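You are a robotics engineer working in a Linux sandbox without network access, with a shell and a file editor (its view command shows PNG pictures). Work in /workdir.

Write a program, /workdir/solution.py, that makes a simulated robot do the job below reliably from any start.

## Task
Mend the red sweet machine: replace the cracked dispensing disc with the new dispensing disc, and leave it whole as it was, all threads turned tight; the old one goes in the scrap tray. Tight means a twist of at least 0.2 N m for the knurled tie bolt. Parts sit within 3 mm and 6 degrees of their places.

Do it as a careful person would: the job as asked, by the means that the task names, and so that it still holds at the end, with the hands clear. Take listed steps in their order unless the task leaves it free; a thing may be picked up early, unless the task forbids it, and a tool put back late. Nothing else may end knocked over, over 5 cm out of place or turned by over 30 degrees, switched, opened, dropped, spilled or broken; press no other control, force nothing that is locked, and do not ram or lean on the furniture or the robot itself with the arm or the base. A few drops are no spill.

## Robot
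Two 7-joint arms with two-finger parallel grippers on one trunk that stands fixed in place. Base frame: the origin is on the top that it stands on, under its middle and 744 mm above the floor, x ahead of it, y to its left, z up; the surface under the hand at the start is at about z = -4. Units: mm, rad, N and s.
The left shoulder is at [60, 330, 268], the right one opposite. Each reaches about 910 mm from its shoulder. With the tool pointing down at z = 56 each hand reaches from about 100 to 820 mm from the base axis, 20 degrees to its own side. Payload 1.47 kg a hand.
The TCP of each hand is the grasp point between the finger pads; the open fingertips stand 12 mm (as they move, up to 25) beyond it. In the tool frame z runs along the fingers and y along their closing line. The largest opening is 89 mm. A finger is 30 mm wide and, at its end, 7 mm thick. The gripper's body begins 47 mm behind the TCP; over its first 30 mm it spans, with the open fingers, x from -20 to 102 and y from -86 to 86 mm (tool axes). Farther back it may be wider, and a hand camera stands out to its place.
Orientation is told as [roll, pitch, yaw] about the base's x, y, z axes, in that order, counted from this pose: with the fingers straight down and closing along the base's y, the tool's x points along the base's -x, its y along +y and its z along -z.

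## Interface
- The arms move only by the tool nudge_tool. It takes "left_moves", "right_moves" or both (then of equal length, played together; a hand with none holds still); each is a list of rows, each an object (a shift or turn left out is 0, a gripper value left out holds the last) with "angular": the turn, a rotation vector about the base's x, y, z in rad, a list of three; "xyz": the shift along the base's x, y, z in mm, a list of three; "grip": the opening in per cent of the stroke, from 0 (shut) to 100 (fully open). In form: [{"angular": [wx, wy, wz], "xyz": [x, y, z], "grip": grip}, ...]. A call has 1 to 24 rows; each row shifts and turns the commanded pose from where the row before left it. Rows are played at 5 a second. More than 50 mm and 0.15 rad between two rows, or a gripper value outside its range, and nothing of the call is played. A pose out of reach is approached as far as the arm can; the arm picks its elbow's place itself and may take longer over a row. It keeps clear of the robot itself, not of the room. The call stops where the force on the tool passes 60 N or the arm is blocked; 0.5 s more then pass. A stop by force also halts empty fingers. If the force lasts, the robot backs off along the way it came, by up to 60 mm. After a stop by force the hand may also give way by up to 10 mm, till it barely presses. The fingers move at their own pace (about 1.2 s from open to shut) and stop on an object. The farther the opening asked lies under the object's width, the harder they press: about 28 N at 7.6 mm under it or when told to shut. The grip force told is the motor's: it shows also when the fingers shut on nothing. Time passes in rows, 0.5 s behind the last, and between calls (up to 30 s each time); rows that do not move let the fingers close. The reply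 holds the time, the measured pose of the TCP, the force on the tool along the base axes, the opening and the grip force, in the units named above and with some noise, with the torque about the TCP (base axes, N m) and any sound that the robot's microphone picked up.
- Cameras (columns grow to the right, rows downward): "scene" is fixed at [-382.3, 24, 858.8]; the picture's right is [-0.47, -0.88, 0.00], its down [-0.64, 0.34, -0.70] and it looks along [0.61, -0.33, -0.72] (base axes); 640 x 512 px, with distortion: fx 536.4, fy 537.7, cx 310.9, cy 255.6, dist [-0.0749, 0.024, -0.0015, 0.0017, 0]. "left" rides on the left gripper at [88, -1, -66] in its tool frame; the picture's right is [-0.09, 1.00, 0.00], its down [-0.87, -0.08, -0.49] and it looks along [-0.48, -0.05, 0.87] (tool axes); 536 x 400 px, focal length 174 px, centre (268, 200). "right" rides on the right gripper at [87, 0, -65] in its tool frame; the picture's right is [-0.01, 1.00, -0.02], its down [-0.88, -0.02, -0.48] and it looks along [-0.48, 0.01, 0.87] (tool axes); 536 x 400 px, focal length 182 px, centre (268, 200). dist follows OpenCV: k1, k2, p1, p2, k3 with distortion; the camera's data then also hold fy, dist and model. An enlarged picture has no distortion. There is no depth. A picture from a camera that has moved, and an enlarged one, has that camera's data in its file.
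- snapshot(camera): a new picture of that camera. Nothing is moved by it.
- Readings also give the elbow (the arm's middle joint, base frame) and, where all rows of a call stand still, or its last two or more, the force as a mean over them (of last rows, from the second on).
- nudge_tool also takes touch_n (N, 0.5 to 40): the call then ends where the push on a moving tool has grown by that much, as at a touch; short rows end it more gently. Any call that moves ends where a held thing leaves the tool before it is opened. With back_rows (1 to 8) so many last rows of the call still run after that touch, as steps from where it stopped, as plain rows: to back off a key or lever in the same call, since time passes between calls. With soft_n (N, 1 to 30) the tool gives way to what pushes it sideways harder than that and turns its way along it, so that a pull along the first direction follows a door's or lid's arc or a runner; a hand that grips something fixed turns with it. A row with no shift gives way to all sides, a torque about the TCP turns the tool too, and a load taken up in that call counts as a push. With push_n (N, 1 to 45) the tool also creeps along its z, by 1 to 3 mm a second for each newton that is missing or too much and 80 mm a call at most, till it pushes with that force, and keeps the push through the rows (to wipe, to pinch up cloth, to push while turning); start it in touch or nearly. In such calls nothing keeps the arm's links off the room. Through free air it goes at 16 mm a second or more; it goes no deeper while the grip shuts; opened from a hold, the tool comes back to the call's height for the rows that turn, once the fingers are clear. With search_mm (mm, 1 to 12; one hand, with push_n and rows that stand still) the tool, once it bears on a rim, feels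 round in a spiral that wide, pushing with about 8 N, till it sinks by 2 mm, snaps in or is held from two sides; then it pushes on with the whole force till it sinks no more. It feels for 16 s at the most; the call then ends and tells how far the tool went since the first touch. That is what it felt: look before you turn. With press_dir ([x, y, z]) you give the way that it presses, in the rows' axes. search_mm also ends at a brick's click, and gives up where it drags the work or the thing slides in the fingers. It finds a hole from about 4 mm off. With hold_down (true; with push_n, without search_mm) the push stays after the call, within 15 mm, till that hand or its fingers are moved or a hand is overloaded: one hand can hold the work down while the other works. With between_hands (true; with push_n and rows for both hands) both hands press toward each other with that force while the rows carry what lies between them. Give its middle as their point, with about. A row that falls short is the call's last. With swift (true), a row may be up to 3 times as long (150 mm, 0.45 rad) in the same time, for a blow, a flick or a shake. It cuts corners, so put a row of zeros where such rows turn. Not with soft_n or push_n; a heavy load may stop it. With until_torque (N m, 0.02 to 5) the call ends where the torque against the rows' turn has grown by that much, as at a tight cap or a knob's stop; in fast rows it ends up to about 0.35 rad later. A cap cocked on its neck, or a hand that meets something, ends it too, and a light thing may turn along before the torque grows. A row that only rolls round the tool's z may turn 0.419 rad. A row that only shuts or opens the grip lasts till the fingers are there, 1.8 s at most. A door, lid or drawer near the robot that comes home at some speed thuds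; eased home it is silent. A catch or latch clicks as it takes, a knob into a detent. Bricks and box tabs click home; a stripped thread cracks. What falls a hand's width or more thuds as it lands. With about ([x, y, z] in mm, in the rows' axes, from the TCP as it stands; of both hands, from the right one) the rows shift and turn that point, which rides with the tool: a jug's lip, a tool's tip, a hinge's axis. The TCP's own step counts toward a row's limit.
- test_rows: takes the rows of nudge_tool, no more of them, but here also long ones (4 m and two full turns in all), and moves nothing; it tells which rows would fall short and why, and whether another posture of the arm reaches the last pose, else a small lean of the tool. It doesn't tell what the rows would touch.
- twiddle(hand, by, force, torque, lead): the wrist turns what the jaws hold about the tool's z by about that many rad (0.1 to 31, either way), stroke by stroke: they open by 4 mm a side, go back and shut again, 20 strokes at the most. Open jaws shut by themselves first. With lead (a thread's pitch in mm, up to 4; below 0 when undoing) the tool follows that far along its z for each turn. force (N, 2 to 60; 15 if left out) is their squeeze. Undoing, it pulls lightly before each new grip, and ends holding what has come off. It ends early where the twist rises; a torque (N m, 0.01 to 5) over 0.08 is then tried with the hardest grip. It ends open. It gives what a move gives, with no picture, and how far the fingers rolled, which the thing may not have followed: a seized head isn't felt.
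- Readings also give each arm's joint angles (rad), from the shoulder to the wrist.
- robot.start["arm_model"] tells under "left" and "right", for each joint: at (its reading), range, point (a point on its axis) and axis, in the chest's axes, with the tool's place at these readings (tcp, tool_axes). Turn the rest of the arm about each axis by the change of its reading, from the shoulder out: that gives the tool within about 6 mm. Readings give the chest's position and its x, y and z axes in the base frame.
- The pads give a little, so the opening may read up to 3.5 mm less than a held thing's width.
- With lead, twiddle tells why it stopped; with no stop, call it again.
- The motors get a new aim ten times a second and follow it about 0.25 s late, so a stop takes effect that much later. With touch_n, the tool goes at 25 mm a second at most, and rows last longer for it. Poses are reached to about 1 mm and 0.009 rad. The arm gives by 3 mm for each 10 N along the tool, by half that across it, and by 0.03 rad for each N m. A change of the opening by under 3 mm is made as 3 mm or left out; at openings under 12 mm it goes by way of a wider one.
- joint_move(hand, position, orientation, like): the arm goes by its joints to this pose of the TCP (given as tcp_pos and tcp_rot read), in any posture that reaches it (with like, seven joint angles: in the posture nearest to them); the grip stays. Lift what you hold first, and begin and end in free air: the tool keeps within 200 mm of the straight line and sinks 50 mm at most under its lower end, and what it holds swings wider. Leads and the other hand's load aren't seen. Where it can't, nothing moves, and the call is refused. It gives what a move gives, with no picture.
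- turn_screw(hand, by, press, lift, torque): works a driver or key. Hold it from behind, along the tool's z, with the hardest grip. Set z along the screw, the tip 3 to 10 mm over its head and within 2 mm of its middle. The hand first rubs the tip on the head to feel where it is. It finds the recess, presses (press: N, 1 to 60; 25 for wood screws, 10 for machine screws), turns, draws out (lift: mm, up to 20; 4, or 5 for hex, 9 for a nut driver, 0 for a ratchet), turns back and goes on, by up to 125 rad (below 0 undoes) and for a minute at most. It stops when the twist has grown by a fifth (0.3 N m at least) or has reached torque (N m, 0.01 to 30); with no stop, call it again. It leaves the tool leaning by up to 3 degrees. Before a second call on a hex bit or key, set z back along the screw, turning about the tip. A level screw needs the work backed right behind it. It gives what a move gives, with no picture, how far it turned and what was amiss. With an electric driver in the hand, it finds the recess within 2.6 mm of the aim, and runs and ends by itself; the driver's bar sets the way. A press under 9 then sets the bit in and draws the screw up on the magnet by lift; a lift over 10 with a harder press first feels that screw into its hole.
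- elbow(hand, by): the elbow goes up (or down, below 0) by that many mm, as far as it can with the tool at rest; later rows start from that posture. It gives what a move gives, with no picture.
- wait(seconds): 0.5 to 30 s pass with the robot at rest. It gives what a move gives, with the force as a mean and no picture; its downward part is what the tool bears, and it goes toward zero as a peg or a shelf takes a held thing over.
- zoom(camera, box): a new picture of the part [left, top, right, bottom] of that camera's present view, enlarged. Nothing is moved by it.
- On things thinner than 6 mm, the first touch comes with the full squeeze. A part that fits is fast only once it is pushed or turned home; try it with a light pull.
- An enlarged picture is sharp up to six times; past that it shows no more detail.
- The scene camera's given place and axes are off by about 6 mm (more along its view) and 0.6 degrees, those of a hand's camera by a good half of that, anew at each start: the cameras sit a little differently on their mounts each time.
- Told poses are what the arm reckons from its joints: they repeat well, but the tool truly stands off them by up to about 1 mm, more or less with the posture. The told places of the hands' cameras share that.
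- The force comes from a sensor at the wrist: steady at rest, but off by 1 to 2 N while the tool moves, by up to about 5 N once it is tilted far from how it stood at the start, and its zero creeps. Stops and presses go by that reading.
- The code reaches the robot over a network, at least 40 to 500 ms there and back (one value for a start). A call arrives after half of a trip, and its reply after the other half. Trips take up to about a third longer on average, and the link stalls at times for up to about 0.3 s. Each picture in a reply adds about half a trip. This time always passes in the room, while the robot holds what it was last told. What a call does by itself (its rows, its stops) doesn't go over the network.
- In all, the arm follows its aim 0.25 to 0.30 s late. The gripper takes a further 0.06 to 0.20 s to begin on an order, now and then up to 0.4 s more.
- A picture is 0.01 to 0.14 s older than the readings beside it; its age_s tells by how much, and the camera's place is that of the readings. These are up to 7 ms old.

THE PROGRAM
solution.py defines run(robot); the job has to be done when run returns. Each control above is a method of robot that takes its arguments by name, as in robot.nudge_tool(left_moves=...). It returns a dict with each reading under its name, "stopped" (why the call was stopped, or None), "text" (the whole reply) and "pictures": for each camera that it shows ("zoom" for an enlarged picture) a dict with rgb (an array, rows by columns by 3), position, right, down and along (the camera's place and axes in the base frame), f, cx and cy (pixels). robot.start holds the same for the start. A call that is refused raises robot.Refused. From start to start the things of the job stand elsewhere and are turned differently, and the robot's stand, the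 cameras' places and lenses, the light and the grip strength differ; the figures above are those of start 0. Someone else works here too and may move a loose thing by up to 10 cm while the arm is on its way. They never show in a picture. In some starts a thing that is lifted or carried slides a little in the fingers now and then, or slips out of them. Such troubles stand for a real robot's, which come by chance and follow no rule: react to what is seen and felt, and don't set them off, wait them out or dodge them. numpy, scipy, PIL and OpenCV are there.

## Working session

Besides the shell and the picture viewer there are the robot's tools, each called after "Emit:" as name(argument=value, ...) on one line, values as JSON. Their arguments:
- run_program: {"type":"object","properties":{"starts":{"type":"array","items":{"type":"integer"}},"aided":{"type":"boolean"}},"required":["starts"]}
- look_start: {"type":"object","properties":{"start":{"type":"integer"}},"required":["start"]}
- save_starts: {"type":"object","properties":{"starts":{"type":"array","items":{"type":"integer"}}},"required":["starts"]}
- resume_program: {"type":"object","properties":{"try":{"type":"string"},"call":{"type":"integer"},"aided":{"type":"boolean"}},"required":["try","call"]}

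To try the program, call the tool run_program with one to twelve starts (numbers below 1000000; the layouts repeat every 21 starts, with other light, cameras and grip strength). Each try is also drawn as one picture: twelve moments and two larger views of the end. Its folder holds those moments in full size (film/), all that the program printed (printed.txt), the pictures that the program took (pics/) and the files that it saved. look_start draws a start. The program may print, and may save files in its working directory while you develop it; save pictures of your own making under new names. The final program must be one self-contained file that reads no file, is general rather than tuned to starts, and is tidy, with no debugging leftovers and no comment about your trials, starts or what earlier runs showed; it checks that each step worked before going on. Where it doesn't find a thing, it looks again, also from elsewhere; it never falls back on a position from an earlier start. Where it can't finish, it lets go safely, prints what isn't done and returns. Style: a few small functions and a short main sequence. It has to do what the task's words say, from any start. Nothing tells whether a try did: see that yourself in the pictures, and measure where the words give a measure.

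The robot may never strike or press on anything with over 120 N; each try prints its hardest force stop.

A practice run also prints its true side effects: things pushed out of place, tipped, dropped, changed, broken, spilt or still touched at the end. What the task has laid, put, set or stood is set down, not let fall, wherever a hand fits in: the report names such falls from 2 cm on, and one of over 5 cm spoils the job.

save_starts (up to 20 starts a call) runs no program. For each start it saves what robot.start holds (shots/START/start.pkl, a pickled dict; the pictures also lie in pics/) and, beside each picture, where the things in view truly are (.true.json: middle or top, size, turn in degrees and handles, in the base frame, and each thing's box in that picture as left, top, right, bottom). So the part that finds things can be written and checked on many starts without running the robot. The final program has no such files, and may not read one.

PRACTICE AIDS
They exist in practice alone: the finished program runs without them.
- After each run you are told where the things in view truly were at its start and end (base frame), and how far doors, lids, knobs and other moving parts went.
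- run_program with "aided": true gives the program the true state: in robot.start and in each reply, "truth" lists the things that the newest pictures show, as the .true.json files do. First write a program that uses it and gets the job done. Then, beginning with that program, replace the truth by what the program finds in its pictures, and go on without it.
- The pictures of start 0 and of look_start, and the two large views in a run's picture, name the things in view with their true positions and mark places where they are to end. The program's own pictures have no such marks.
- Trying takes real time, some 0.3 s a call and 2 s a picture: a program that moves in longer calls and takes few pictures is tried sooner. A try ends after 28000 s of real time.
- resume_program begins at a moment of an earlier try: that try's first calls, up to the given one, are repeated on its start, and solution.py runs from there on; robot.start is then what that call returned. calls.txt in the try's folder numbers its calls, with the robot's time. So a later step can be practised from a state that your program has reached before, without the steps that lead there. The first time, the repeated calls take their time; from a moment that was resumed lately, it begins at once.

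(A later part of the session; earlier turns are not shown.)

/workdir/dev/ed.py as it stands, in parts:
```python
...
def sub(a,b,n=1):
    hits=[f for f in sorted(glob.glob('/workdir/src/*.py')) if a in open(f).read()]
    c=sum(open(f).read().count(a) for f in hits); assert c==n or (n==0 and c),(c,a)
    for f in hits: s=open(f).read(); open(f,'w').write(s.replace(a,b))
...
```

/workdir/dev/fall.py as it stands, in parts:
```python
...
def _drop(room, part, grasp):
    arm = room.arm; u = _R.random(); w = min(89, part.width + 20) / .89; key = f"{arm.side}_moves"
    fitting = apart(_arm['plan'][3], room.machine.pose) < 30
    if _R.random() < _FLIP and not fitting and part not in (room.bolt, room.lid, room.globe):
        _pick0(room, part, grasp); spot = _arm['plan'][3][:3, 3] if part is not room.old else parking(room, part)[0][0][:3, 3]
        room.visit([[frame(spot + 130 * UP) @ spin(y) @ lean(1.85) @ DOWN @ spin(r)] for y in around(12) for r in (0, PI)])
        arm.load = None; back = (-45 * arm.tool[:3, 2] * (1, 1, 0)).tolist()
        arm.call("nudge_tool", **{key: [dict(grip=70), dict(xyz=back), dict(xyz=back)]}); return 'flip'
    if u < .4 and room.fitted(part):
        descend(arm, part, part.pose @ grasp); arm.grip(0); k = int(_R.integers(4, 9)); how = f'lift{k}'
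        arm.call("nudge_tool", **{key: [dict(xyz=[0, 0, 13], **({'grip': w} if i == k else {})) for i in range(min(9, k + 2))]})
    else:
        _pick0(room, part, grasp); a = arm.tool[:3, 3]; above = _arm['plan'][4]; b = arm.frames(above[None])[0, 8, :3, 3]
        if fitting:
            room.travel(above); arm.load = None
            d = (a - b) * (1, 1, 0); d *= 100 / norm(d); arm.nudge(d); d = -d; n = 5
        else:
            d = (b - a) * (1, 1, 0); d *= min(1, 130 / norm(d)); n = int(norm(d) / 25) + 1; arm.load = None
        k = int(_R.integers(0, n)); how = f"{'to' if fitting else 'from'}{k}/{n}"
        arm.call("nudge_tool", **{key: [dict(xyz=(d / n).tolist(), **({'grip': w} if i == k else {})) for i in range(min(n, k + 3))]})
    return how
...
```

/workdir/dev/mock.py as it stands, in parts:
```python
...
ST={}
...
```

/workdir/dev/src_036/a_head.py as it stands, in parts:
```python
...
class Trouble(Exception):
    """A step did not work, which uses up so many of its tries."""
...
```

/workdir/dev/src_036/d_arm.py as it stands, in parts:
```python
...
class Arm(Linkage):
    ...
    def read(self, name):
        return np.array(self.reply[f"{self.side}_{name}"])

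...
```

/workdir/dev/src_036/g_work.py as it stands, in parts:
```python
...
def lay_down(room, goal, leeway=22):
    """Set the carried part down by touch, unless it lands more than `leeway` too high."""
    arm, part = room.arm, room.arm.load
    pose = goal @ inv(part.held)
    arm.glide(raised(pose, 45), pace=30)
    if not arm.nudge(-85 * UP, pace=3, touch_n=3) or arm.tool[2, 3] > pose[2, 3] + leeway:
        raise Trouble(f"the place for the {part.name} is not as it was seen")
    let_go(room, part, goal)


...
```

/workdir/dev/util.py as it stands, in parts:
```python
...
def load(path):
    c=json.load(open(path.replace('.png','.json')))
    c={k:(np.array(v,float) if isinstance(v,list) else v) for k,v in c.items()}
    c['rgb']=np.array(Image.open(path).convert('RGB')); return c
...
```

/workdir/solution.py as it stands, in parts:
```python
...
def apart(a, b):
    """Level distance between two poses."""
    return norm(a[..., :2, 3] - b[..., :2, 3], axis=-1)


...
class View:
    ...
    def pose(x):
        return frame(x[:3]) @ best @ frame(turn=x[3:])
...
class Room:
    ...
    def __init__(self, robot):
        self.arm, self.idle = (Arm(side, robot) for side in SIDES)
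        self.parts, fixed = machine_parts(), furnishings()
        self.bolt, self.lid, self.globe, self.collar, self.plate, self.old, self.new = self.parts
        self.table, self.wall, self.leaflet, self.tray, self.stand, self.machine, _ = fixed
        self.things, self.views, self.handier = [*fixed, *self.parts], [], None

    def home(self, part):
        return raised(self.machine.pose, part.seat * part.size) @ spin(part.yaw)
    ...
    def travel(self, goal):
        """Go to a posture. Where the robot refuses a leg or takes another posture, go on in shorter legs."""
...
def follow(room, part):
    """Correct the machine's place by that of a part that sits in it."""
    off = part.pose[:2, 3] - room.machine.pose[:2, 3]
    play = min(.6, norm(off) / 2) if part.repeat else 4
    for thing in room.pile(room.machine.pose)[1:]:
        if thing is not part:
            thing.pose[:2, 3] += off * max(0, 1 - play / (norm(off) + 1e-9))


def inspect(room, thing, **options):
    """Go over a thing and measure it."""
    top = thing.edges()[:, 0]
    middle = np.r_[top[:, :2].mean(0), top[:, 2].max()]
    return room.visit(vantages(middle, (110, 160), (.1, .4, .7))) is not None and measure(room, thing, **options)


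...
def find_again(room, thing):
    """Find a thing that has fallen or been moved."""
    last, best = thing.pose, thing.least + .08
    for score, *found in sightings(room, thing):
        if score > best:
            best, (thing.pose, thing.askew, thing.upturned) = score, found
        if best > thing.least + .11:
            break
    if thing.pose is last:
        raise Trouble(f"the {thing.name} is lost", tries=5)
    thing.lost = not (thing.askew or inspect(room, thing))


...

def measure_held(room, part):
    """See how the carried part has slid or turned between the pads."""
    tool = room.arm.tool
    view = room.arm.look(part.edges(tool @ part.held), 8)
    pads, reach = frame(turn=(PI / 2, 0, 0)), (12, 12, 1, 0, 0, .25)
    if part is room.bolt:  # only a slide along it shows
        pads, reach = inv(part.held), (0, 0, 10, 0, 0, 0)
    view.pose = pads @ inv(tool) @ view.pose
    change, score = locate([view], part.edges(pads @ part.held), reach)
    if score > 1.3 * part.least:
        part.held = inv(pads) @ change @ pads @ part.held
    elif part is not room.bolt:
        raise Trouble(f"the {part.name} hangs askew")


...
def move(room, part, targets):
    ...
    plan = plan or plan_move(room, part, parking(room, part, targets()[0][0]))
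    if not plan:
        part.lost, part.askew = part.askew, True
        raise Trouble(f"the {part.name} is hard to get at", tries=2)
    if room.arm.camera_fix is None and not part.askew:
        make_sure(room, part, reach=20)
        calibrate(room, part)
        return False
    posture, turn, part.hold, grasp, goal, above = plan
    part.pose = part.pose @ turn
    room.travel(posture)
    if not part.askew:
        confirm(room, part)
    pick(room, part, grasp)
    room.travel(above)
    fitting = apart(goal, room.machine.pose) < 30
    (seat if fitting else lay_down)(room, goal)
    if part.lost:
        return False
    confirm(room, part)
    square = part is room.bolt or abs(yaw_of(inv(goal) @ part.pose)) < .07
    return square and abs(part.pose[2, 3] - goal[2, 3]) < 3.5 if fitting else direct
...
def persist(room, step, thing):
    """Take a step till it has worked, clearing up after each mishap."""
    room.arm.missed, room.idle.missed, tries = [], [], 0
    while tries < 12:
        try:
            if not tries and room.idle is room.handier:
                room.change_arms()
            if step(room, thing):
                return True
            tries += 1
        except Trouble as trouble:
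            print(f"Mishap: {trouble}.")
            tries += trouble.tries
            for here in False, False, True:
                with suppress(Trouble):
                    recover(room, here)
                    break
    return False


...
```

```bash
cd /workdir && cat src/c_vision.py src/d_arm.py; cat dev/build.sh dev/both.sh dev/ed.py
```

```text
# ---------------------------------------------------------------- seeing

class View:
    """A hand camera's picture, with its edges sorted by direction."""
    BINS = 16

    def __init__(self, picture):
        self.rgb, self.f, self.centre = picture["rgb"], picture["f"], (picture["cx"], picture["cy"])
        axes = np.transpose([picture[key] for key in ("right", "down", "along")])
        self.pose = frame(picture["position"], Rotation.from_matrix(axes).as_rotvec())
        self.tone = cv2.GaussianBlur(np.sqrt(self.rgb + np.float32(4)), (0, 0), .9)
        dx, dy = (cv2.Sobel(self.tone, -1, *order) for order in ((1, 0), (0, 1)))
        slope = np.sqrt((dx * dx + dy * dy).sum(2))
        self.grain = max(.25, np.median(slope[slope > .01]))
        crest = cv2.Canny(*(np.int16(d * 100 / self.grain) for d in (dx, dy)), 100, 200, L2gradient=True) > 0
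        self.strength = crest * slope / (slope + 2 * self.grain)
        self.heading = np.arctan2(2 * (dx * dy).sum(2), (dx * dx - dy * dy).sum(2)) / 2 + PI / 2
        self.clear = np.pad(np.ones(np.subtract(slope.shape, 4), bool), 2)

    def hide(self, centres, radii):
        """Mask what these balls cover."""
        rows, columns = np.indices(self.clear.shape)
        rays = np.dstack([columns - self.centre[0], rows - self.centre[1], np.full(rows.shape, self.f)])
        centres = moved(centres, inv(self.pose))
        reach = rays / norm(rays, axis=2, keepdims=True) @ centres.T
        self.clear &= (reach < np.sqrt((centres ** 2).sum(1) - radii ** 2)).all(2)
        self.strength *= self.clear

    def erase(self, edges):
        """Take no notice of what shows along these edges."""
        pixels, ways, seen = self.trace(edges)
        dashes = np.stack([pixels - 4 * ways, pixels + 4 * ways], 1)[seen].astype(np.int32)
        cv2.polylines(self.strength, dashes, False, 0, 1 + int(4 * self.f / norm(edges[0, 0] - self.pose[:3, 3])))

    def project(self, points):
        local = moved(points, inv(self.pose))
        return local[..., :2] * (self.f / np.maximum(local[..., 2:], 1e-3)) + np.float32(self.centre)

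    def trace(self, edges):
        """Pixels and picture directions of edge points, and which of them can be seen."""
        points, ways, facing = np.moveaxis(edges, -2, 0)
        pixels = self.project(points)
        ways = self.project(points + ways) - pixels
        pixels = np.clip(pixels, 0, np.float32(self.clear.shape[::-1]) - 1)
        seen = self.clear[pixels[..., 1].astype(int), pixels[..., 0].astype(int)]
        return pixels, ways, seen & (np.einsum("...i,...i", np.float32(self.pose[:3, 3]) - points, facing) >= 0)

    def evidence(self, slack):
        """For each direction and pixel: is there such an edge within `slack` pixels, more than by chance?"""
        size = 2 * round(slack) + 1
        maps = []
        for k in range(self.BINS):
            edges = self.strength * (np.cos(2 * (self.heading - k * PI / self.BINS)) > .88)
            near = cv2.GaussianBlur(cv2.dilate(edges, np.ones((size, size))), (0, 0), .4 + slack / 2)
            maps.append(near - .8 * cv2.blur(near, (5 * size + 10,) * 2))
        return np.array(maps)


def agreement(views, outline, guesses, slack):
    """How well the outline lies on the pictures' edges, for each guess (place, turn, size)."""
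    maps = [v.evidence(slack * v.f / np.median(norm(guesses[:, :3] - v.pose[:3, 3], axis=1))) for v in views]
    scores = []
    for some in np.array_split(np.float32(guesses), 1 + len(guesses) * len(outline) // 50000):
        turns = np.float32(Rotation.from_rotvec(-some[:, 3:6]).as_matrix()) * some[:, 6, None, None]
        edges = (np.float32(outline).reshape(-1, 3) @ turns).reshape(len(some), -1, 3, 3)
        edges[:, :, 0] += some[:, None, :3]
        total = count = 0
        for view, evidence in zip(views, maps):
            pixels, ways, seen = view.trace(edges)
            bins = np.rint(np.arctan2(ways[..., 1], ways[..., 0]) * (View.BINS / PI)).astype(int) % View.BINS
            pixels = np.rint(pixels).astype(int)
            total += (evidence[bins, pixels[..., 1], pixels[..., 0]] * seen).mean(1)
            count += seen.mean(1)
        scores.append(total / np.maximum(count, min(.6 * len(views), 2.7)))
    return np.concatenate(scores)


def search(views, outline, middle, reach, slack, fine, allowed=None):
    """The pose and size of an outline, within a reach (shift, turn, size) of lying level at `middle`, and the agreement."""
    unit = np.r_[1, 1, 1, [1 / norm(outline[:, 0], axis=1).max()] * 4]
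    low, high = np.r_[middle, 0, 0, 0, 1] + np.outer((-1, 1), reach)
    count = 2 * np.prod(np.maximum(1, reach / (slack * unit)))
    guesses = rng.uniform(low, high, (int(np.clip(count, 1000, 400000)), 7))
    if allowed:
        guesses = guesses[allowed(guesses)]
    guesses = guesses[np.argsort(-agreement(views, outline[::max(1, len(outline) // 30)], guesses, slack))]
    for keep, slack in zip((150, 80, 40, 20, 10, 5), np.geomspace(slack, fine, 6)):
        steps = rng.normal(size=(keep, int(np.clip(count / 20, 1800, 9000)) // keep, 7)) * unit * slack * .7
        steps[:, 0] = 0
        guesses = np.clip(guesses[:keep, None] + steps, low, high)
        scores = agreement(views, outline, guesses.reshape(-1, 7), slack).reshape(keep, -1)
        guesses = guesses[np.arange(keep), scores.argmax(1)][np.argsort(-scores.max(1))]
    return frame(guesses[0, :3], guesses[0, 3:6]), guesses[0, 6], scores.max()


def nearest_edges(view, edges, slack):
    """Look across each edge point for the picture's edge: its pixel, its normal and a weight."""
    pixels, ways, seen = view.trace(edges)
    ways /= norm(ways, axis=1, keepdims=True) + 1e-9
    across = ways[:, ::-1] * (1, -1)
    steps = np.arange(-slack - 1, slack + 1.01, .25)
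    spots = np.float32([pixels[:, None] + k * ways[:, None] + steps[:, None] * across[:, None] for k in range(-3, 4)])
    profile = np.mean([cv2.remap(view.tone, s, None, cv2.INTER_LINEAR, None, cv2.BORDER_REPLICATE) for s in spots], 0)
    slope, steps = norm(profile[:, 8:] - profile[:, :-8], axis=2) * 4 / view.grain, steps[4:-4]
    crests = np.pad(slope[:, 1:-1] * (slope[:, 1:-1] >= np.maximum(slope[:, 2:], slope[:, :-2])), ((0, 0), (1, 1)))
    best = (np.sqrt(crests) * np.exp(-(steps / slack) ** 2)).argmax(1)
    return pixels + steps[best, None] * across, across, seen * np.clip(crests[np.arange(len(best)), best] - .7, 0, 1)


def refine(model, spread, slacks, shown=None):
    """Fit small corrections x, of about the given spread, so that model(x) = [(view, edges)] meets the pictures.

    `shown` is a like list that tells where to look for the edges at first.
    """
    x = np.zeros(len(spread))
    for slack in slacks:
        hits = [nearest_edges(view, edges, slack) for view, edges in shown or model(x * spread)]

        def misses(x):
            return np.concatenate([x] + [weight * ((view.project(edges[:, 0]) - pixels) * across).sum(1)
                                         for (view, edges), (pixels, across, weight) in zip(model(x * spread), hits)])
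        x, shown = least_squares(misses, x, loss="cauchy", f_scale=5 if shown else max(.5, slack / 5), max_nfev=20).x, None
    return x * spread


def locate(views, edges, reach, slack=2, fine=.8, allowed=None):
    """The move, within a reach (shift, turn), that brings edges to where pictures show them, and the agreement there."""
    middle = (edges[:, 0].min(0) + edges[:, 0].max(0)) / 2
    edges = placed(edges, frame(-middle))
    best, _, score = search(views, edges, middle, (*reach, 0), slack, fine, allowed)

    def pose(x):
        return frame(x[:3]) @ best @ frame(turn=x[3:])
    x = refine(lambda x: [(view, placed(edges, pose(x))) for view in views], np.divide(reach, 5), (4, 3, 2))
    return pose(x) @ frame(-middle), score


# ---------------------------------------------------------------- the arms

def fingertip(opening):
    """How far the fingertips stand beyond the TCP."""
    return np.sqrt(54.7 ** 2 - (opening / 2 - 9) ** 2) - 29.5


def hand_balls(opening):
    """Balls (x, y, z, radius) that fill the fingers, the gripper and its camera, in the tool frame."""
    y, tip = opening / 2, fingertip(opening)
    half = [(x, y + 5, tip - back, 9) for x in (-8, 8) for back in (8, 22, 38)]
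    half += [(0, y + 18, tip - 58, 20), (0, y * .8 + 27, -62, 24), (0, 20, -80, 42), (0, 20, -115, 42)]
    pairs = [(x, y * sign, z, radius) for x, y, z, radius in half for sign in (1, -1)]
    return np.array(pairs + [(0, 0, -150, 46), (55, 0, -110, 25), (92, 0, -82, 34)])


FINGERS, IN_SIGHT, HAND = 12, 18, 23  # how many of these are fingers, show in the hand's camera, and are there in all
ELBOW, WRIST = 14, 24  # among the arm's balls
ORDINARY = (-PI, -PI, -2, .45, -PI, -1, -PI), (PI, PI, 2, 4, PI, PI, PI)  # postures that the robot takes as asked
FOLDED = np.array([[0, 0, 0, PI, 0, 0, 0]])
# Balls that fill the folded right arm: joints before the ball, its place from the shoulder, its radius.
ARM_BALLS = np.array([
    (0, 0, 0, -255, 66), (0, -75, 0, -235, 32), (0, 0, 0, -200, 52), (0, 0, 0, -150, 52), (0, 0, 0, -100, 52),
    (1, 0, 5, -50, 54), (1, 0, 0, 0, 58), (2, 0, 70, 0, 60), (2, 0, 70, 55, 52), (2, 0, 66, 112, 56),
    (2, 0, 0, 115, 54), (2, 0, 0, 160, 50), (3, 0, 0, 205, 50), (3, 25, 5, 255, 52), (3, 52, 12, 293, 56),
    (4, 52, -68, 293, 54), (4, 90, -70, 250, 46), (4, 127, -62, 203, 50), (4, 130, 0, 195, 48), (4, 130, 0, 145, 46),
    (5, 130, 0, 90, 46), (5, 130, -25, 45, 44), (5, 130, -45, 0, 42), (5, 130, -45, -50, 48),
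    (6, 130, 18, -50, 48), (6, 206, 0, -30, 50), (6, 206, 0, -85, 46), (6, 206, 0, -130, 46)])


class Linkage:
    """The geometry of one arm."""

    def __init__(self, side, start):
        self.side, self.model = side, {key: np.array(value) for key, value in start["arm_model"][side].items()}
        self.chest = frame(start["chest position"])
        self.chest[:3, :3] = np.transpose(start["chest axes"])
        self.flange = frame(self.model["tcp"], Rotation.from_matrix(self.model["tool_axes"].T).as_rotvec())
        self.shoulder = self.chest @ frame(self.model["point"][1])
        self.low, self.high = np.clip(self.model["range"].T, *ORDINARY)
        self.links = ARM_BALLS[:, 0].astype(int)
        mirror = (1, 1 if side == "right" else -1, 1)
        balls = np.c_[ARM_BALLS[:, 1:4] * mirror + self.shoulder[:3, 3], np.ones(len(ARM_BALLS))]
        self.riders = inv(self.frames(FOLDED)[0, self.links]) @ balls[..., None]

    def frames(self, postures):
        """The motion of the base and of each link, and last the tool's pose."""
        chain = [np.tile(self.chest, (len(postures), 1, 1))]
        for point, axis, angles in zip(self.model["point"], self.model["axis"], (postures - self.model["at"]).T):
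            joint = np.tile(np.eye(4), (len(postures), 1, 1))
            joint[:, :3, :3] = Rotation.from_rotvec(angles[:, None] * axis).as_matrix()
            joint[:, :3, 3] = point - joint[:, :3, :3] @ point
            chain.append(chain[-1] @ joint)
        return np.stack(chain + [chain[-1] @ self.flange], 1)

    def steer(self, postures, poses, rounds):
        """The postures nearest to the given ones that bring the tool to the poses, and whether they do."""
        points = np.c_[self.model["point"], np.ones(7)][..., None]
        for _ in range(rounds):
            chain = self.frames(postures)
            tools, axes = chain[:, 8], (chain[:, :7, :3, :3] @ self.model["axis"][..., None])[..., 0]
            levers = tools[:, None, :3, 3] - (chain[:, :7, :3] @ points)[..., 0]
            turns = Rotation.from_matrix(poses[..., :3, :3] @ tools[:, :3, :3].swapaxes(1, 2)).as_rotvec()
            error = np.c_[(poses[..., :3, 3] - tools[:, :3, 3]) / 300, turns]
            effect = np.concatenate([np.cross(axes, levers) / 300, axes], 2)
            step = effect @ np.linalg.solve(effect.swapaxes(1, 2) @ effect + 1e-4 * np.eye(6), error[..., None])
            postures = postures + step[..., 0] / np.maximum(1, norm(step, axis=1))
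        return postures, norm(error, axis=1) < .01

    def balls(self, postures, hand):
        """Places and radii of the balls that fill the arm and the hand."""
        chain = self.frames(postures)
        arm = (chain[:, self.links, :3] @ self.riders)[..., 0]
        held = hand[:, :3] @ chain[:, 8, :3, :3].swapaxes(1, 2) + chain[:, 8, None, :3, 3]
        return np.float32(np.hstack([arm, held])), np.float32(np.r_[ARM_BALLS[:, 4], hand[:, 3]])


class Arm(Linkage):
    """One arm's controls and readings."""

    def __init__(self, side, robot):
        super().__init__(side, robot.start)
        self.robot, self.reply, self.load, self.camera_fix = robot, robot.start, None, None
        self.missed = []  # postures that it has lately failed to get into
        self.lens = View(robot.start["pictures"][side])
        self.lens.pose = inv(self.tool) @ self.lens.pose

    def read(self, name):
        return np.array(self.reply[f"{self.side}_{name}"])

    @property
    def tool(self):
        return frame(self.read("tcp_pos"), Rotation.from_euler("xyz", self.read("tcp_rot")).as_rotvec()) @ DOWN

    @property
    def posture(self):
        return self.read("joint angles")

    @property
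    def opening(self):
        return float(self.read("grip_width"))

    @property
    def holding(self):
        return self.load is not None and self.opening > self.load.width * .4

    @property
    def hand(self):
        balls = hand_balls(self.opening)
        return balls if self.load is None else np.vstack([balls, self.load.balls(self.load.held)])

    def call(self, control, **arguments):
        """Run a control. True if it ended at a touch or a twist that was asked for."""
        try:
            self.reply = getattr(self.robot, control)(**arguments)
        except self.robot.Refused as refusal:
            raise Refusal(f"a move was refused: {refusal}")
        stop = self.reply["stopped"] or ""
        if self.load and ("left the tool" in stop or not self.holding):
            raise Trouble(f"the {self.load.name} slipped out of the fingers")
        if stop and "asked" not in stop:
            raise Trouble(stop)
        return bool(stop)

    def nudge(self, shift, turn=(0, 0, 0), pace=40, swing=.14, opening=None, **stops):
        """Shift and turn the tool in even rows of at most `pace` and `swing`."""
        count = int(max(norm(shift) / pace, norm(turn) / swing)) + 1
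        row = {"xyz": np.divide(shift, count).tolist(), "angular": np.divide(turn, count).tolist()}
        if opening:
            row["grip"] = opening / .89
        return any(self.call("nudge_tool", **{f"{self.side}_moves": [row] * min(24, left)}, **stops)
                   for left in range(count, 0, -24))

    def glide(self, pose, **options):
        turn = Rotation.from_matrix(pose[:3, :3] @ self.tool[:3, :3].T).as_rotvec()
        return self.nudge(pose[:3, 3] - self.tool[:3, 3], turn, **options)

    def grip(self, opening):
        self.load = None
        self.call("nudge_tool", **{f"{self.side}_moves": [{"grip": opening / .89}]})

    def jump(self, posture):
        """Move by the joints. True if the arm then has this posture."""
        pose = self.frames(posture[None])[0, 8] @ DOWN
        try:
            self.call("joint_move", hand=self.side, position=pose[:3, 3].tolist(), like=posture.tolist(),
                      orientation=Rotation.from_matrix(pose[:3, :3]).as_euler("xyz").tolist())
        except Refusal:
            return False
        return np.ptp(self.balls(np.array([posture, self.posture]), self.hand)[0], axis=0).max() < 35

    def look(self, edges=None, margin=0):
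        """A picture from this hand, enlarged around the given edges, with the hand's own shape masked."""
        if edges is None:
            view = View(self.robot.snapshot(camera=self.side)["pictures"][self.side])
        else:
            whole = np.array(self.lens.rgb.shape[1::-1])
            points = np.vstack([edges[:, 0] + margin * way for way in np.r_[np.eye(3), -np.eye(3)]])
            pixels = self.lens.project(moved(points, inv(self.tool)))
            half = whole * np.clip(np.max((np.ptp(pixels, axis=0) + 16) / whole), 1 / 6, 1) / 2
            middle = np.clip((pixels.min(0) + pixels.max(0)) / 2, half, whole - half)
            box = np.r_[middle - half, middle + half].astype(int).tolist()
            view = View(self.robot.zoom(camera=self.side, box=box)["pictures"]["zoom"])
        if self.camera_fix is not None:
            view.pose = view.pose @ self.camera_fix
        fingers = hand_balls(self.opening)[:IN_SIGHT]
        view.hide(moved(fingers[:, :3], self.tool), fingers[:, 3])
        return view


cd /workdir; cat src/*.py > solution.py; [ "$1" = clean ] || cat dev/hook.py "$@" >> solution.py; python3 -m py_compile solution.py && wc -l solution.py
export OMP_NUM_THREADS=1 OPENBLAS_NUM_THREADS=1
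f=$1; shift; printf '%s\n' "$@" | xargs -P2 -n1 python3 $f 2>&1 | sort -n -s -k1,1 | grep -v -e Gimbal -e "^  " | sed "s/<Mishap: the arm does not get into the posture that it needs.>/!/g" | cut -c1-330
import glob
def sub(a,b,n=1):
    hits=[f for f in sorted(glob.glob('/workdir/src/*.py')) if a in open(f).read()]
    c=sum(open(f).read().count(a) for f in hits); assert c==n or (n==0 and c),(c,a)
    for f in hits: s=open(f).read(); open(f,'w').write(s.replace(a,b))
def func(name,new):
    import re
    for f in sorted(glob.glob('/workdir/src/*.py')):
        s=open(f).read(); m=re.search(r'^( *)def '+name+r'\(.*?\n(?=\n+(?:\1)?[^ \n]|\n*\Z)',s,re.S|re.M)
        if m: open(f,'w').write(s[:m.start()]+(new.strip('\n')+'\n'+s[m.end():] if new else s[m.end():].lstrip('\n'))); return
    raise KeyError(name)
```

```bash
cd /workdir && cp -r src dev/src_037 && python3 - <<'EOF'
import sys
sys.path.insert(0,'dev')
from ed import *
sub('''    while tries < 12:''','''    while tries < 24:''')
sub('''is lost", tries=5)''','''is lost", tries=8)''')
sub('''        self.things, self.views, self.handier = [*fixed, *self.parts], [], None
''','''        self.things, self.views, self.handier = [*fixed, *self.parts], [], None
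        self.witness = None  # the arm that has last measured the machine, unless a mishap came after
''')
sub('''    off = part.pose[:2, 3] - room.machine.pose[:2, 3]
    play =''','''    room.witness, off = room.arm, part.pose[:2, 3] - room.machine.pose[:2, 3]
    play =''')
sub('''def measure_held(room, part):''','''def review(room):
    """Measure the machine anew, by the topmost part in it. False where there is no need or no such part."""
    top = next(filter(room.fitted, room.parts[1:]), None)
    stale, room.witness = room.witness is not room.arm, room.arm
    return stale and top is not None and inspect(room, top)


def measure_held(room, part):''')
sub('''    posture, turn, part.hold, grasp, goal, above = plan
    part.pose = part.pose @ turn
''','''    posture, turn, part.hold, grasp, goal, above = plan
    fitting = apart(goal, room.machine.pose) < 30
    if fitting and review(room):
        return False
    part.pose = part.pose @ turn
''')
sub('''    room.travel(above)
    fitting = apart(goal, room.machine.pose) < 30
''','''    room.travel(above)
''')
EOF
bash dev/build.sh clean; diff dev/solution_037.py solution.py; cat dev/mock.py | head -150; cat dev/fall.py; cat dev/hook.py
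```

```text
1341 solution.py
587a588
>         self.witness = None  # the arm that has last measured the machine, unless a mishap came after
857c858
<     off = part.pose[:2, 3] - room.machine.pose[:2, 3]
---
>     room.witness, off = room.arm, part.pose[:2, 3] - room.machine.pose[:2, 3]
942c943
<         raise Trouble(f"the {thing.name} is lost", tries=5)
---
>         raise Trouble(f"the {thing.name} is lost", tries=8)
950a952,958
> def review(room):
>     """Measure the machine anew, by the topmost part in it. False where there is no need or no such part."""
>     top = next(filter(room.fitted, room.parts[1:]), None)
>     stale, room.witness = room.witness is not room.arm, room.arm
>     return stale and top is not None and inspect(room, top)
> 
> 
1147a1156,1158
>     fitting = apart(goal, room.machine.pose) < 30
>     if fitting and review(room):
>         return False
1154d1164
<     fitting = apart(goal, room.machine.pose) < 30
1304c1314
<     while tries < 12:
---
>     while tries < 24:
"""kinematic dry run of the plan on the surveyed layouts"""
exec(open('/workdir/dev/lib.py').read())
import pickle,os,traceback
cv2.setNumThreads(1)
class Fake:
    class Refused(Exception): pass
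    def __init__(s,start): s.start=start
def setq(a,q):
    T=a.frames(q[None])[0,8]; a.reply=dict(a.reply); k=a.side
    a.reply.update({k+'_joint angles':q,k+'_tcp_pos':T[:3,3],k+'_tcp_rot':Rotation.from_matrix((T@DOWN)[:3,:3]).as_euler('xyz')})
ST={}
_init=Room.__init__
def init(r,*a): _init(r,*a); ST['room']=r
Room.__init__=init
def jump(a,q):
    if a.load:
        P=np.linspace(a.posture,q,20); g=ST['room'].edge_gap((a.frames(P)[:,8]@a.load.held)[:,:3,3]); d=abs(q-a.posture).max()
        ST['carry']=ST.get('carry',0)+d*np.array([1,(g<60).mean(),(g<0).mean()])
    ST['jumps']+=1; ST['path']+=abs(q-a.posture).max(); setq(a,q); return True
def nudge(a,shift,turn=(0,0,0),pace=40,swing=.14,opening=None,**st):
    if opening: a.reply[a.side+'_grip_width']=opening
    hit=st.get('touch_n') and a.load is not None
    if hit and abs(shift[2]+85)<1e-6: shift=-45*UP
    T=a.tool; q=a.posture[None]
    for k in np.linspace(0,1,3+int(norm(turn)*4)):
        P=frame(turn=np.multiply(turn,k))@T; P[:3,3]=T[:3,3]+np.multiply(shift,k); q,ok=a.steer(q,P,4)
    if not ok[0] or (q<a.low).any() or (q>a.high).any(): ST['log']+=' !LIMIT'+str((a.posture,q[0],ok[0],np.array(turn)))
    setq(a,q[0])
    if 'until_torque' in st: ST['wound']=ST.get('wound',0)+abs(turn[2]); return ST['wound']>33
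    return bool(hit)
def grip(a,w):
    a.load=None; a.reply[a.side+'_grip_width']=w or ST['part'].width
Arm.jump,Arm.nudge,Arm.grip=jump,nudge,grip
import copy
Arm.look=lambda *a:copy.copy(ST['V'][0])
def locate(views,edges,reach,*a): assert len(edges)>20 and len(reach)==6; return np.eye(4),1
def refine(model,spread,slacks,shown=None): model(spread*0); ST['log']+=' cal'*bool(shown); return spread*0
_pick=pick
def pick(room,part,grasp,*a):
    ST['part']=part; ST['log']+=' %s:%s%d'%(room.arm.side[0].upper(),part.name.split()[0][:3],round(np.degrees(np.arcsin(grasp[2,0])))); _pick(room,part,grasp,*a)
_rk=reach_knob
def reach_knob(*a):
    ST['part']=a[0].bolt; r=_rk(*a); ST['log']+=' knob%.1f'%r; return r
_survey=look_for
def look_around(room):
    for c in util.survey(ST['s'])[0]:
        if c['cam']=='scene': continue
        v=View(c); l=c['read']; k=c['cam']; T=frame(l[k+'_tcp_pos'],Rotation.from_euler('xyz',l[k+'_tcp_rot']).as_rotvec())@DOWN
        f=hand_balls(89)[:IN_SIGHT]; v.hide(moved(f[:,:3],T),f[:,3]); room.views.append(v)
    ST['V']=room.views
def look_for(room,m=None):
    f=f"/tmp/W{ST['s']}.pkl"
    if os.path.exists(f):
        look_around(room)
        for t in room.things: t.pose,t.size=pickle.load(open(f,'rb'))[t.name]
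    else:
        v=Room.visit; Room.visit=lambda *a,**k:None
        try: _survey(room,room.machine)
        finally: Room.visit=v
        pickle.dump({t.name:(t.pose,t.size) for t in room.things},open(f,'wb'))
    T={**util.truth(ST['s']),**util.survey(ST['s'])[1]}
    for t,n in((room.machine,'sweet machine lid'),(room.new,'new dispensing disc'),(room.tray,'gum scrap'),(room.leaflet,'leaflet'),(room.stand,'bolt stand')):
        if t.pose is None: ST['log']+=' NO-'+t.name
        elif n in T and norm(t.pose[:2,3]-(T[n].get('centre') or T[n]['top'])[:2])>14: ST['log']+=' BAD-'+t.name
    return True
survey=look_for
_nt=note_turn_of
def note_turn_of(room,part,*a):
    part.pose=frame(part.pose[:3,3])@spin(np.radians({**util.truth(ST['s']),**util.survey(ST['s'])[1]}['brush plate']['yaw'])); return _nt(room,part,*a)
_route=Room.route
def route(self,goal,*a):
    try: return _route(self,goal,*a)
    except Trouble:
        ends=np.array([self.arm.posture,goal]); P=np.linspace(*ends,15); ST['log']+=' NOROUTE'
        print(ST['s'],ST['log'][-30:],a,ends[0],why(self,ends[0],n=2),'\n   ',ends[1],why(self,ends[1],n=2),'\n   ',self.clearance(P,self.arm.hand).min(1).round(),why(self,P[self.clearance(P,self.arm.hand).min(1).argmin()],n=1),file=open('/tmp/noroute.txt','a'))
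        v,self.views=self.views,[]; pickle.dump(dict(side=self.arm.side,goal=goal,stride=a,replies=(self.arm.reply,self.idle.reply),load=self.arm.load and (self.arm.load.name,self.arm.load.held),things={x.name:(x.pose,x.size) for x in self.things}),open(f"/tmp/nr_{ST['s']}_{len(ST['log'])}.pkl",'wb')); self.views=v
        raise
Room.route=route
if __name__=='__main__':
  for s in map(int,sys.argv[1:]):
    ST.update(s=s,jumps=0,path=0,log=''); t=time.time()
    def print(*a,**k):
        if k: __builtins__.print(*a,**k)
        else: ST['log']+=' <'+' '.join(a)+'>'
    run(Fake(util.survey(s)[2][0]))
    print(s,ST['log'],'| jumps',ST['jumps'],'rad',round(ST['path']),'carry',ST.get('carry',np.zeros(3)).round(1),'cpu',round(time.time()-t),flush=True)

# ---- practice: let parts fall and let the real recovery run
_R = np.random.default_rng(); _D = []; _arm = dict(n=0)
_pick0 = pick; _plan0 = plan_move
def plan_move(*a):
    _arm['plan'] = _plan0(*a)
    if not _arm['plan']: _log('NOPLAN', a[1].name)
    return _arm['plan']
def _drop(room, part, grasp):
    arm = room.arm; u = _R.random(); w = min(89, part.width + 20) / .89; key = f"{arm.side}_moves"
    fitting = apart(_arm['plan'][3], room.machine.pose) < 30
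    if _R.random() < _FLIP and not fitting and part not in (room.bolt, room.lid, room.globe):
        _pick0(room, part, grasp); spot = _arm['plan'][3][:3, 3] if part is not room.old else parking(room, part)[0][0][:3, 3]
        room.visit([[frame(spot + 130 * UP) @ spin(y) @ lean(1.85) @ DOWN @ spin(r)] for y in around(12) for r in (0, PI)])
        arm.load = None; back = (-45 * arm.tool[:3, 2] * (1, 1, 0)).tolist()
        arm.call("nudge_tool", **{key: [dict(grip=70), dict(xyz=back), dict(xyz=back)]}); return 'flip'
    if u < .4 and room.fitted(part):
        descend(arm, part, part.pose @ grasp); arm.grip(0); k = int(_R.integers(4, 9)); how = f'lift{k}'
        arm.call("nudge_tool", **{key: [dict(xyz=[0, 0, 13], **({'grip': w} if i == k else {})) for i in range(min(9, k + 2))]})
    else:
        _pick0(room, part, grasp); a = arm.tool[:3, 3]; above = _arm['plan'][4]; b = arm.frames(above[None])[0, 8, :3, 3]
        if fitting:
            room.travel(above); arm.load = None
            d = (a - b) * (1, 1, 0); d *= 100 / norm(d); arm.nudge(d); d = -d; n = 5
        else:
            d = (b - a) * (1, 1, 0); d *= min(1, 130 / norm(d)); n = int(norm(d) / 25) + 1; arm.load = None
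        k = int(_R.integers(0, n)); how = f"{'to' if fitting else 'from'}{k}/{n}"
        arm.call("nudge_tool", **{key: [dict(xyz=(d / n).tolist(), **({'grip': w} if i == k else {})) for i in range(min(n, k + 3))]})
    return how
_FLIP = 0; _WHEN = set(_R.choice(np.arange(1, 13), 3, replace=False, p=np.array([1, 1, 1, 4, 3, 3, 2, 2, 2, 1, 1, 1]) / 22)); _seen = []
def pick(room, part, grasp):
    k = (part.name, _S.get('step'))
    if k in _seen or (_seen.append(k) or len(_seen) not in _WHEN):
        if part.askew: _log('PICK askew', part.name, 'upturned' * part.upturned, np.degrees(np.arccos(-(part.pose @ grasp)[2, 2])), _err(part))
        return _pick0(room, part, grasp)
    how = _drop(room, part, grasp); room.arm.grip(0); room.arm.load, part.held = part, inv(grasp); _log('DROP', part.name, how)
    raise Trouble('dropped on purpose')
_persist = persist
def persist(room, step, thing): _S['step'] = step.__name__; return _persist(room, step, thing)
_three = look_from_three_sides
def look_from_three_sides(room, p, pose, distance, margin):
    V = _three(room, p, pose, distance, margin)
    _D.append(dict(name=p.name, call=_S['n'], pose=pose, distance=distance, truth=dict(_T), things={x.name: (None if x.pose is None else x.pose.copy(), x.size) for x in room.things},
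                   shots=[dict(rgb=cv2.imencode('.png', v.rgb)[1], f=v.f, centre=v.centre, pose=v.pose.copy(), clear=np.packbits(v.clear)) for v in V])); _pickle.dump(_D, open('looks.pkl', 'wb'))
    return V
_study = study
def study(room, part, rough):
    wide = _S['score']; r = _study(room, part, rough); keep = part.pose; part.pose = r[1]; _D[-1]['rough'] = rough; _pickle.dump(_D, open('looks.pkl', 'wb'))
    _log('study', part.name, f'wide {wide:.2f} close {r[0]:.2f} tilt {np.degrees(np.arccos(np.clip(r[1][2, 2], -1, 1))):.0f}', r[2:], _err(part)); part.pose = keep
    return r
_call = Arm.call
def _limited(a, *b, **k):
    if _S['n'] > 620: raise RuntimeError('budget')
    return _call(a, *b, **k)
Arm.call = _limited


# ==== development logging
import time as _time, pickle as _pickle, traceback as _tb
np.set_printoptions(suppress=True, precision=2, linewidth=220)
_L = open("log.txt", "w"); _T = {}; _S = dict(n=0, t=0, pic=0); _STATES = {}; _HELD = {}
_N = {"tie bolt": "knurled tie bolt", "lid": "sweet machine lid", "globe": "sweet machine globe", "collar": "globe collar", "brush plate": "brush plate",
      "cracked disc": "cracked dispensing disc", "new disc": "new dispensing disc", "machine": "sweet machine lid", "scrap tray": "scrap tray"}
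def _log(*a): print(f"{_S['n']:3d} {_S['t']:6.1f}", *a, file=_L, flush=True)
class _Robot:
    def __init__(s, r): s.r = r; s.start = r.start; s.Refused = r.Refused
    def __getattr__(s, name):
        def f(**k):
            try: r = getattr(s.r, name)(**k)
            except s.Refused as e:
                _log("  REFUSED", name, np.array(k.get("like", 0)), np.array(k.get("position", 0)), str(e)[:300]); raise
            _S['n'] += 1; _S['t'] = r.get('t', _S['t'])
            for t in r.get('truth', []): _T[t['name']] = t
            if name not in ('zoom', 'snapshot'):
                side = k.get('hand') or ('left' if 'left_moves' in k else 'right' if 'right_moves' in k or 'room' not in _S else _S['room'].arm.side); rows = k.get(side + '_moves', [])
                g = lambda x: np.array(r[side + '_' + x])
                what = f"{len(rows)}r {sum(np.array(x.get('xyz', [0, 0, 0.])) for x in rows).round(1)} {sum(x.get('angular', [0, 0, 0.])[2] for x in rows):.2f}" if rows else g('joint angles')
                _log("   .", name[:5], side[0], what, {a: b for a, b in k.items() if a.endswith(('_n', 'torque', '_mm'))} or '', '>', g('tcp_pos'), 'F', g('force'), 'T', g('wrist_torque'), 'w', g('grip_width'), r['stopped'] or '', r.get('heard') or '')
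                if 'like' in k and abs(g('joint angles') - k['like']).max() > .1: _log('   . dev', round(abs(g('joint angles') - k['like']).max(), 2), g('joint angles') - k['like'], g('tcp_pos') - k['position'])
                if 'search_mm' in k or name == 'twiddle': _log('   . TEXT', [l for l in r['text'].split('\n') if not l.startswith(('left_', 'right_', 'chest', 't:'))])
            return r
        return f
def _err(thing):
    t = _T.get(_N.get(thing.name))
    if not t or thing.pose is None: return ''
    if thing.name == 'machine': return f"err {thing.pose[:3, 3] - [*t['centre'][:2], _T.get('sweet machine body', t)['foot_top_z'][0]]} size {_T.get('knurled tie bolt', t)['size'][2] / 139.2:.3f}"
    z = [b[0][2, 3] + s * b[1][2] for b in thing.blocks for s in (-1, 1)]
    c = moved(np.array([0, 0, (min(z) + max(z)) / 2 * thing.size]), thing.pose)
    return f"err {c - np.array(t.get('centre') or t['top'])} true yaw {t.get('yaw')} tilt {t.get('tilt')} z {t.get('foot_top_z')}"
def _wrap(name):
    g = globals()[name]
    def f(room, *a, **k):
        th = a[0] if a and isinstance(a[0], Thing) else None
        if name in ('take_off', 'fit', 'scrap', 'unscrew', 'tighten', 'note_turn_of'):
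            _log('=====', name, th.name if th else '')
            _STATES[_S['n']] = dict(side=room.arm.side, fix={x.side: x.camera_fix for x in (room.arm, room.idle)}, things={t.name: {q: getattr(t, q, None) for q in ('pose', 'size', 'yaw')} for t in room.things})
            _STATES[_S['n']] = _pickle.loads(_pickle.dumps(_STATES[_S['n']])); _pickle.dump(_STATES, open('states.pkl', 'wb'))
        before = None if th is None or th.pose is None else th.pose.copy(); held = th.held.copy() if name == 'measure_held' else None
        c = _time.process_time(); r = g(room, *a, **k); c = _time.process_time() - c
        if name in ('measure', 'calibrate', 'find_on_table', 'find_again') and th.pose is not None:
            _log(name, th.name, r, f"score {_S.get('score', 0):.2f}", th.pose[:3, 3], f"yaw {np.degrees(yaw_of(th.pose)):.1f} size {th.size:.3f}", '' if before is None else f"moved {th.pose[:3, 3] - before[:3, 3]}", _err(th), f"cpu {c:.1f}")
        elif name == 'find_on_table': _log(name, th.name, 'NONE', _S.get('score'))
        if name == 'calibrate': _log('camera', room.arm.camera_fix[:3, 3], np.degrees(Rotation.from_matrix(room.arm.camera_fix[:3, :3]).as_rotvec()))
        if name == 'measure_held':
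            p, arm = th, room.arm; keep = p.pose; p.pose = arm.tool @ p.held
            _log('held', p.name, None, f"score {_S['score']:.2f}", p.pose[:3, 3] - (arm.tool @ held)[:3, 3], np.degrees([np.arccos(min(1, p.pose[2, 2]))]), _err(p)); p.pose = keep
            _HELD[_S['n']] = dict(name=p.name, tool=arm.tool, held=held, size=p.size, w=arm.opening, truth=_T.get(_N[p.name]), fix=arm.camera_fix); _pickle.dump(_HELD, open('held.pkl', 'wb'))
        return r
    f.__name__ = name; globals()[name] = f
_nudge = Arm.nudge
def _nudged(a, shift, turn=(0, 0, 0), **k):
    q, T = a.posture[None], a.tool; r = _nudge(a, shift, turn, **k); room = _S.get('room')
    if norm(turn) > 1 and r: return r
    for f in np.linspace(0, 1, 12)[1:]:
        P = a.tool if norm(turn) < 1 else frame(turn=np.multiply(turn, f)) @ T; P[:3, 3] = T[:3, 3] * (1 - f) + f * a.tool[:3, 3]; q = a.steer(q, P, 3)[0]
    d = np.ptp(a.balls(np.array([q[0], a.posture]), a.hand)[0][:, :25], axis=0).max()
    g = room.clearance(a.posture[None], hand_balls(30), [t for t in room.things if t.name != 'robot']).min() if room and room.arm is a and room.wall.pose is not None else 99
    if d > 25 or g < 0: _log(f'DRIFT {d:.0f} gap {g:.0f}', q[0], a.posture)
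    return r
Arm.nudge = _nudged
_init = Room.__init__
def _inited(s, r): _init(s, r); _S['room'] = s
Room.__init__ = _inited
_search = search
def search(*a, **k):
    r = _search(*a, **k); _S['score'] = r[2]; return r
for _n in ('take_off', 'fit', 'scrap', 'unscrew', 'tighten', 'note_turn_of', 'measure', 'calibrate', 'find_on_table', 'find_again', 'measure_held'): _wrap(_n)
_print = print
def print(*a, **k):
    _print(*a, **k)
    if 'file' not in k: _log('PRINT', *a)
_run = run
def run(robot):
    try: _run(_Robot(robot))
    except Exception as e: _log('CRASH', _tb.format_exc()); _print('CRASH', repr(e)[:150])
    for n, t in _T.items():
        if n in _N.values() or 'body' in n: _log('end', n, t.get('centre'), t.get('yaw'), t.get('tilt'), t.get('foot_top_z'))
    _print('calls', _S['n'], 't', _S['t'], 'cpu', round(_time.process_time()))
```

```bash
cd /workdir && python3 - <<'EOF'
import sys
sys.path.insert(0,'dev')
from ed import *
sub('''    arm, part = room.arm, room.arm.load
    if part:
        under''','''    arm, part, room.witness = room.arm, room.arm.load, None
    if part:
        under''')
EOF
bash dev/build.sh clean; time bash dev/both.sh dev/mock.py 42 43 44 45 46 48 50 61
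```

```text
1341 solution.py
42  cal knob5.6 R:tie-50 R:lid0 R:glo0 R:col0 R:bru-17 R:cra17 R:new32 R:bru-17 R:col0 R:glo0 R:lid0 R:tie-50 knob-5.6 | jumps 51 rad 61 carry [21.5  0.   0. ] cpu 28
43  NOROUTE cal knob5.6 R:tie-50 R:lid0 R:glo0 R:col0 R:bru0 R:cra0 R:new0 R:bru0 R:col0 R:glo0 R:lid0 R:tie-50 knob-5.6 | jumps 50 rad 56 carry [14.8  0.   0. ] cpu 31
44  cal knob5.6 R:tie-50 R:lid0 R:glo0 R:col0 R:bru0 R:cra-17 R:new0 R:bru0 R:col0 R:glo0 R:lid0 R:tie-50 knob-5.6 | jumps 45 rad 67 carry [16.7  0.   0. ] cpu 29
45  cal knob5.6 L:tie-50 L:lid0 L:glo0 L:col0 L:bru-32 L:cra-17 L:new-32 L:bru-32 L:col0 L:glo0 L:lid0 L:tie-50 knob-5.6 | jumps 48 rad 60 carry [19.1  0.   0. ] cpu 30
46  cal knob3.0 R:tie-50 R:lid0 R:glo0 R:col0 R:bru0 R:cra0 R:new-17 R:bru0 R:col0 R:glo0 R:lid0 R:tie-50 knob-3.0 !LIMIT(array([ 0.44, -0.14,  0.89,  2.12,  0.12,  1.12,  0.22]), array([ 0.02, -0.32,  1.24,  2.11,  0.33,  1.16,  3.06]), np.True_, array([-0., -0., -3.])) !LIMIT(array([ 0.47, -0.14,  0.87,  2.12,  0.12,  1.12,  0
48  NOROUTE cal knob5.6 L:tie-50 L:lid0 L:glo0 L:col0 L:bru0 L:cra0 L:new0 L:bru0 L:col0 L:glo0 L:lid0 L:tie-50 knob-5.6 | jumps 49 rad 53 carry [15.4  0.   0. ] cpu 29
50  cal knob5.6 R:tie-50 R:lid0 R:glo0 R:col0 R:bru17 R:cra-17 R:new-17 R:bru-17 R:col0 R:glo0 R:lid0 R:tie-50 knob-5.6 | jumps 67 rad 87 carry [30.3  0.   0. ] cpu 40
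61  cal knob3.0 R:tie-50 R:lid0 R:glo0 R:col4 R:bru-17 R:cra32 R:new-32 R:bru-17 R:col0 R:glo0 R:lid0 R:tie-50 knob-3.0 | jumps 71 rad 77 carry [26.4  0.   0. ] cpu 39
real	2m11.331s
user	4m13.237s
sys	0m0.573s
```

```bash
cd /workdir && python3 - <<'EOF'
s=open('dev/mock.py').read()
s=s.replace("if __name__=='__main__':","""_seat=seat; _done=set()
def seat(room,goal):
    if room.arm.load.name not in _done:
        _done.add(room.arm.load.name); raise Trouble('x')
    return _seat(room,goal)
_review=review
def review(room):
    r=_review(room); ST['log']+=' REV'*bool(r); return r
if __name__=='__main__':""")
open('/tmp/mock3.py','w').write(s)
EOF
export OMP_NUM_THREADS=1 OPENBLAS_NUM_THREADS=1; printf '42\n45\n' | xargs -P2 -n1 python3 /tmp/mock3.py 2>&1 | grep -v -e Gimbal -e '^  ' | cut -c1-700
```

```text
42  cal knob5.6 R:tie-50 R:lid0 R:glo0 R:col0 R:bru-17 R:cra17 R:new32 <Mishap: x.> R:new32 R:bru-17 <Mishap: x.> REV R:bru-17 R:col0 <Mishap: x.> REV R:col0 R:glo0 <Mishap: x.> REV R:glo0 R:lid0 <Mishap: x.> REV R:lid0 R:tie-50 <Mishap: x.> REV R:tie-50 knob-5.6 | jumps 84 rad 93 carry [41.1  0.   0. ] cpu 52
45  cal knob5.6 L:tie-50 L:lid0 L:glo0 L:col0 L:bru-32 L:cra-17 L:new-32 <Mishap: x.> L:new-17 L:bru-32 <Mishap: x.> REV L:bru-32 L:col0 <Mishap: x.> REV L:col0 L:glo0 <Mishap: x.> REV L:glo0 L:lid0 <Mishap: x.> REV L:lid0 L:tie-50 <Mishap: x.> REV L:tie-50 knob-5.6 | jumps 75 rad 84 carry [35.6  0.   0. ] cpu 57
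```

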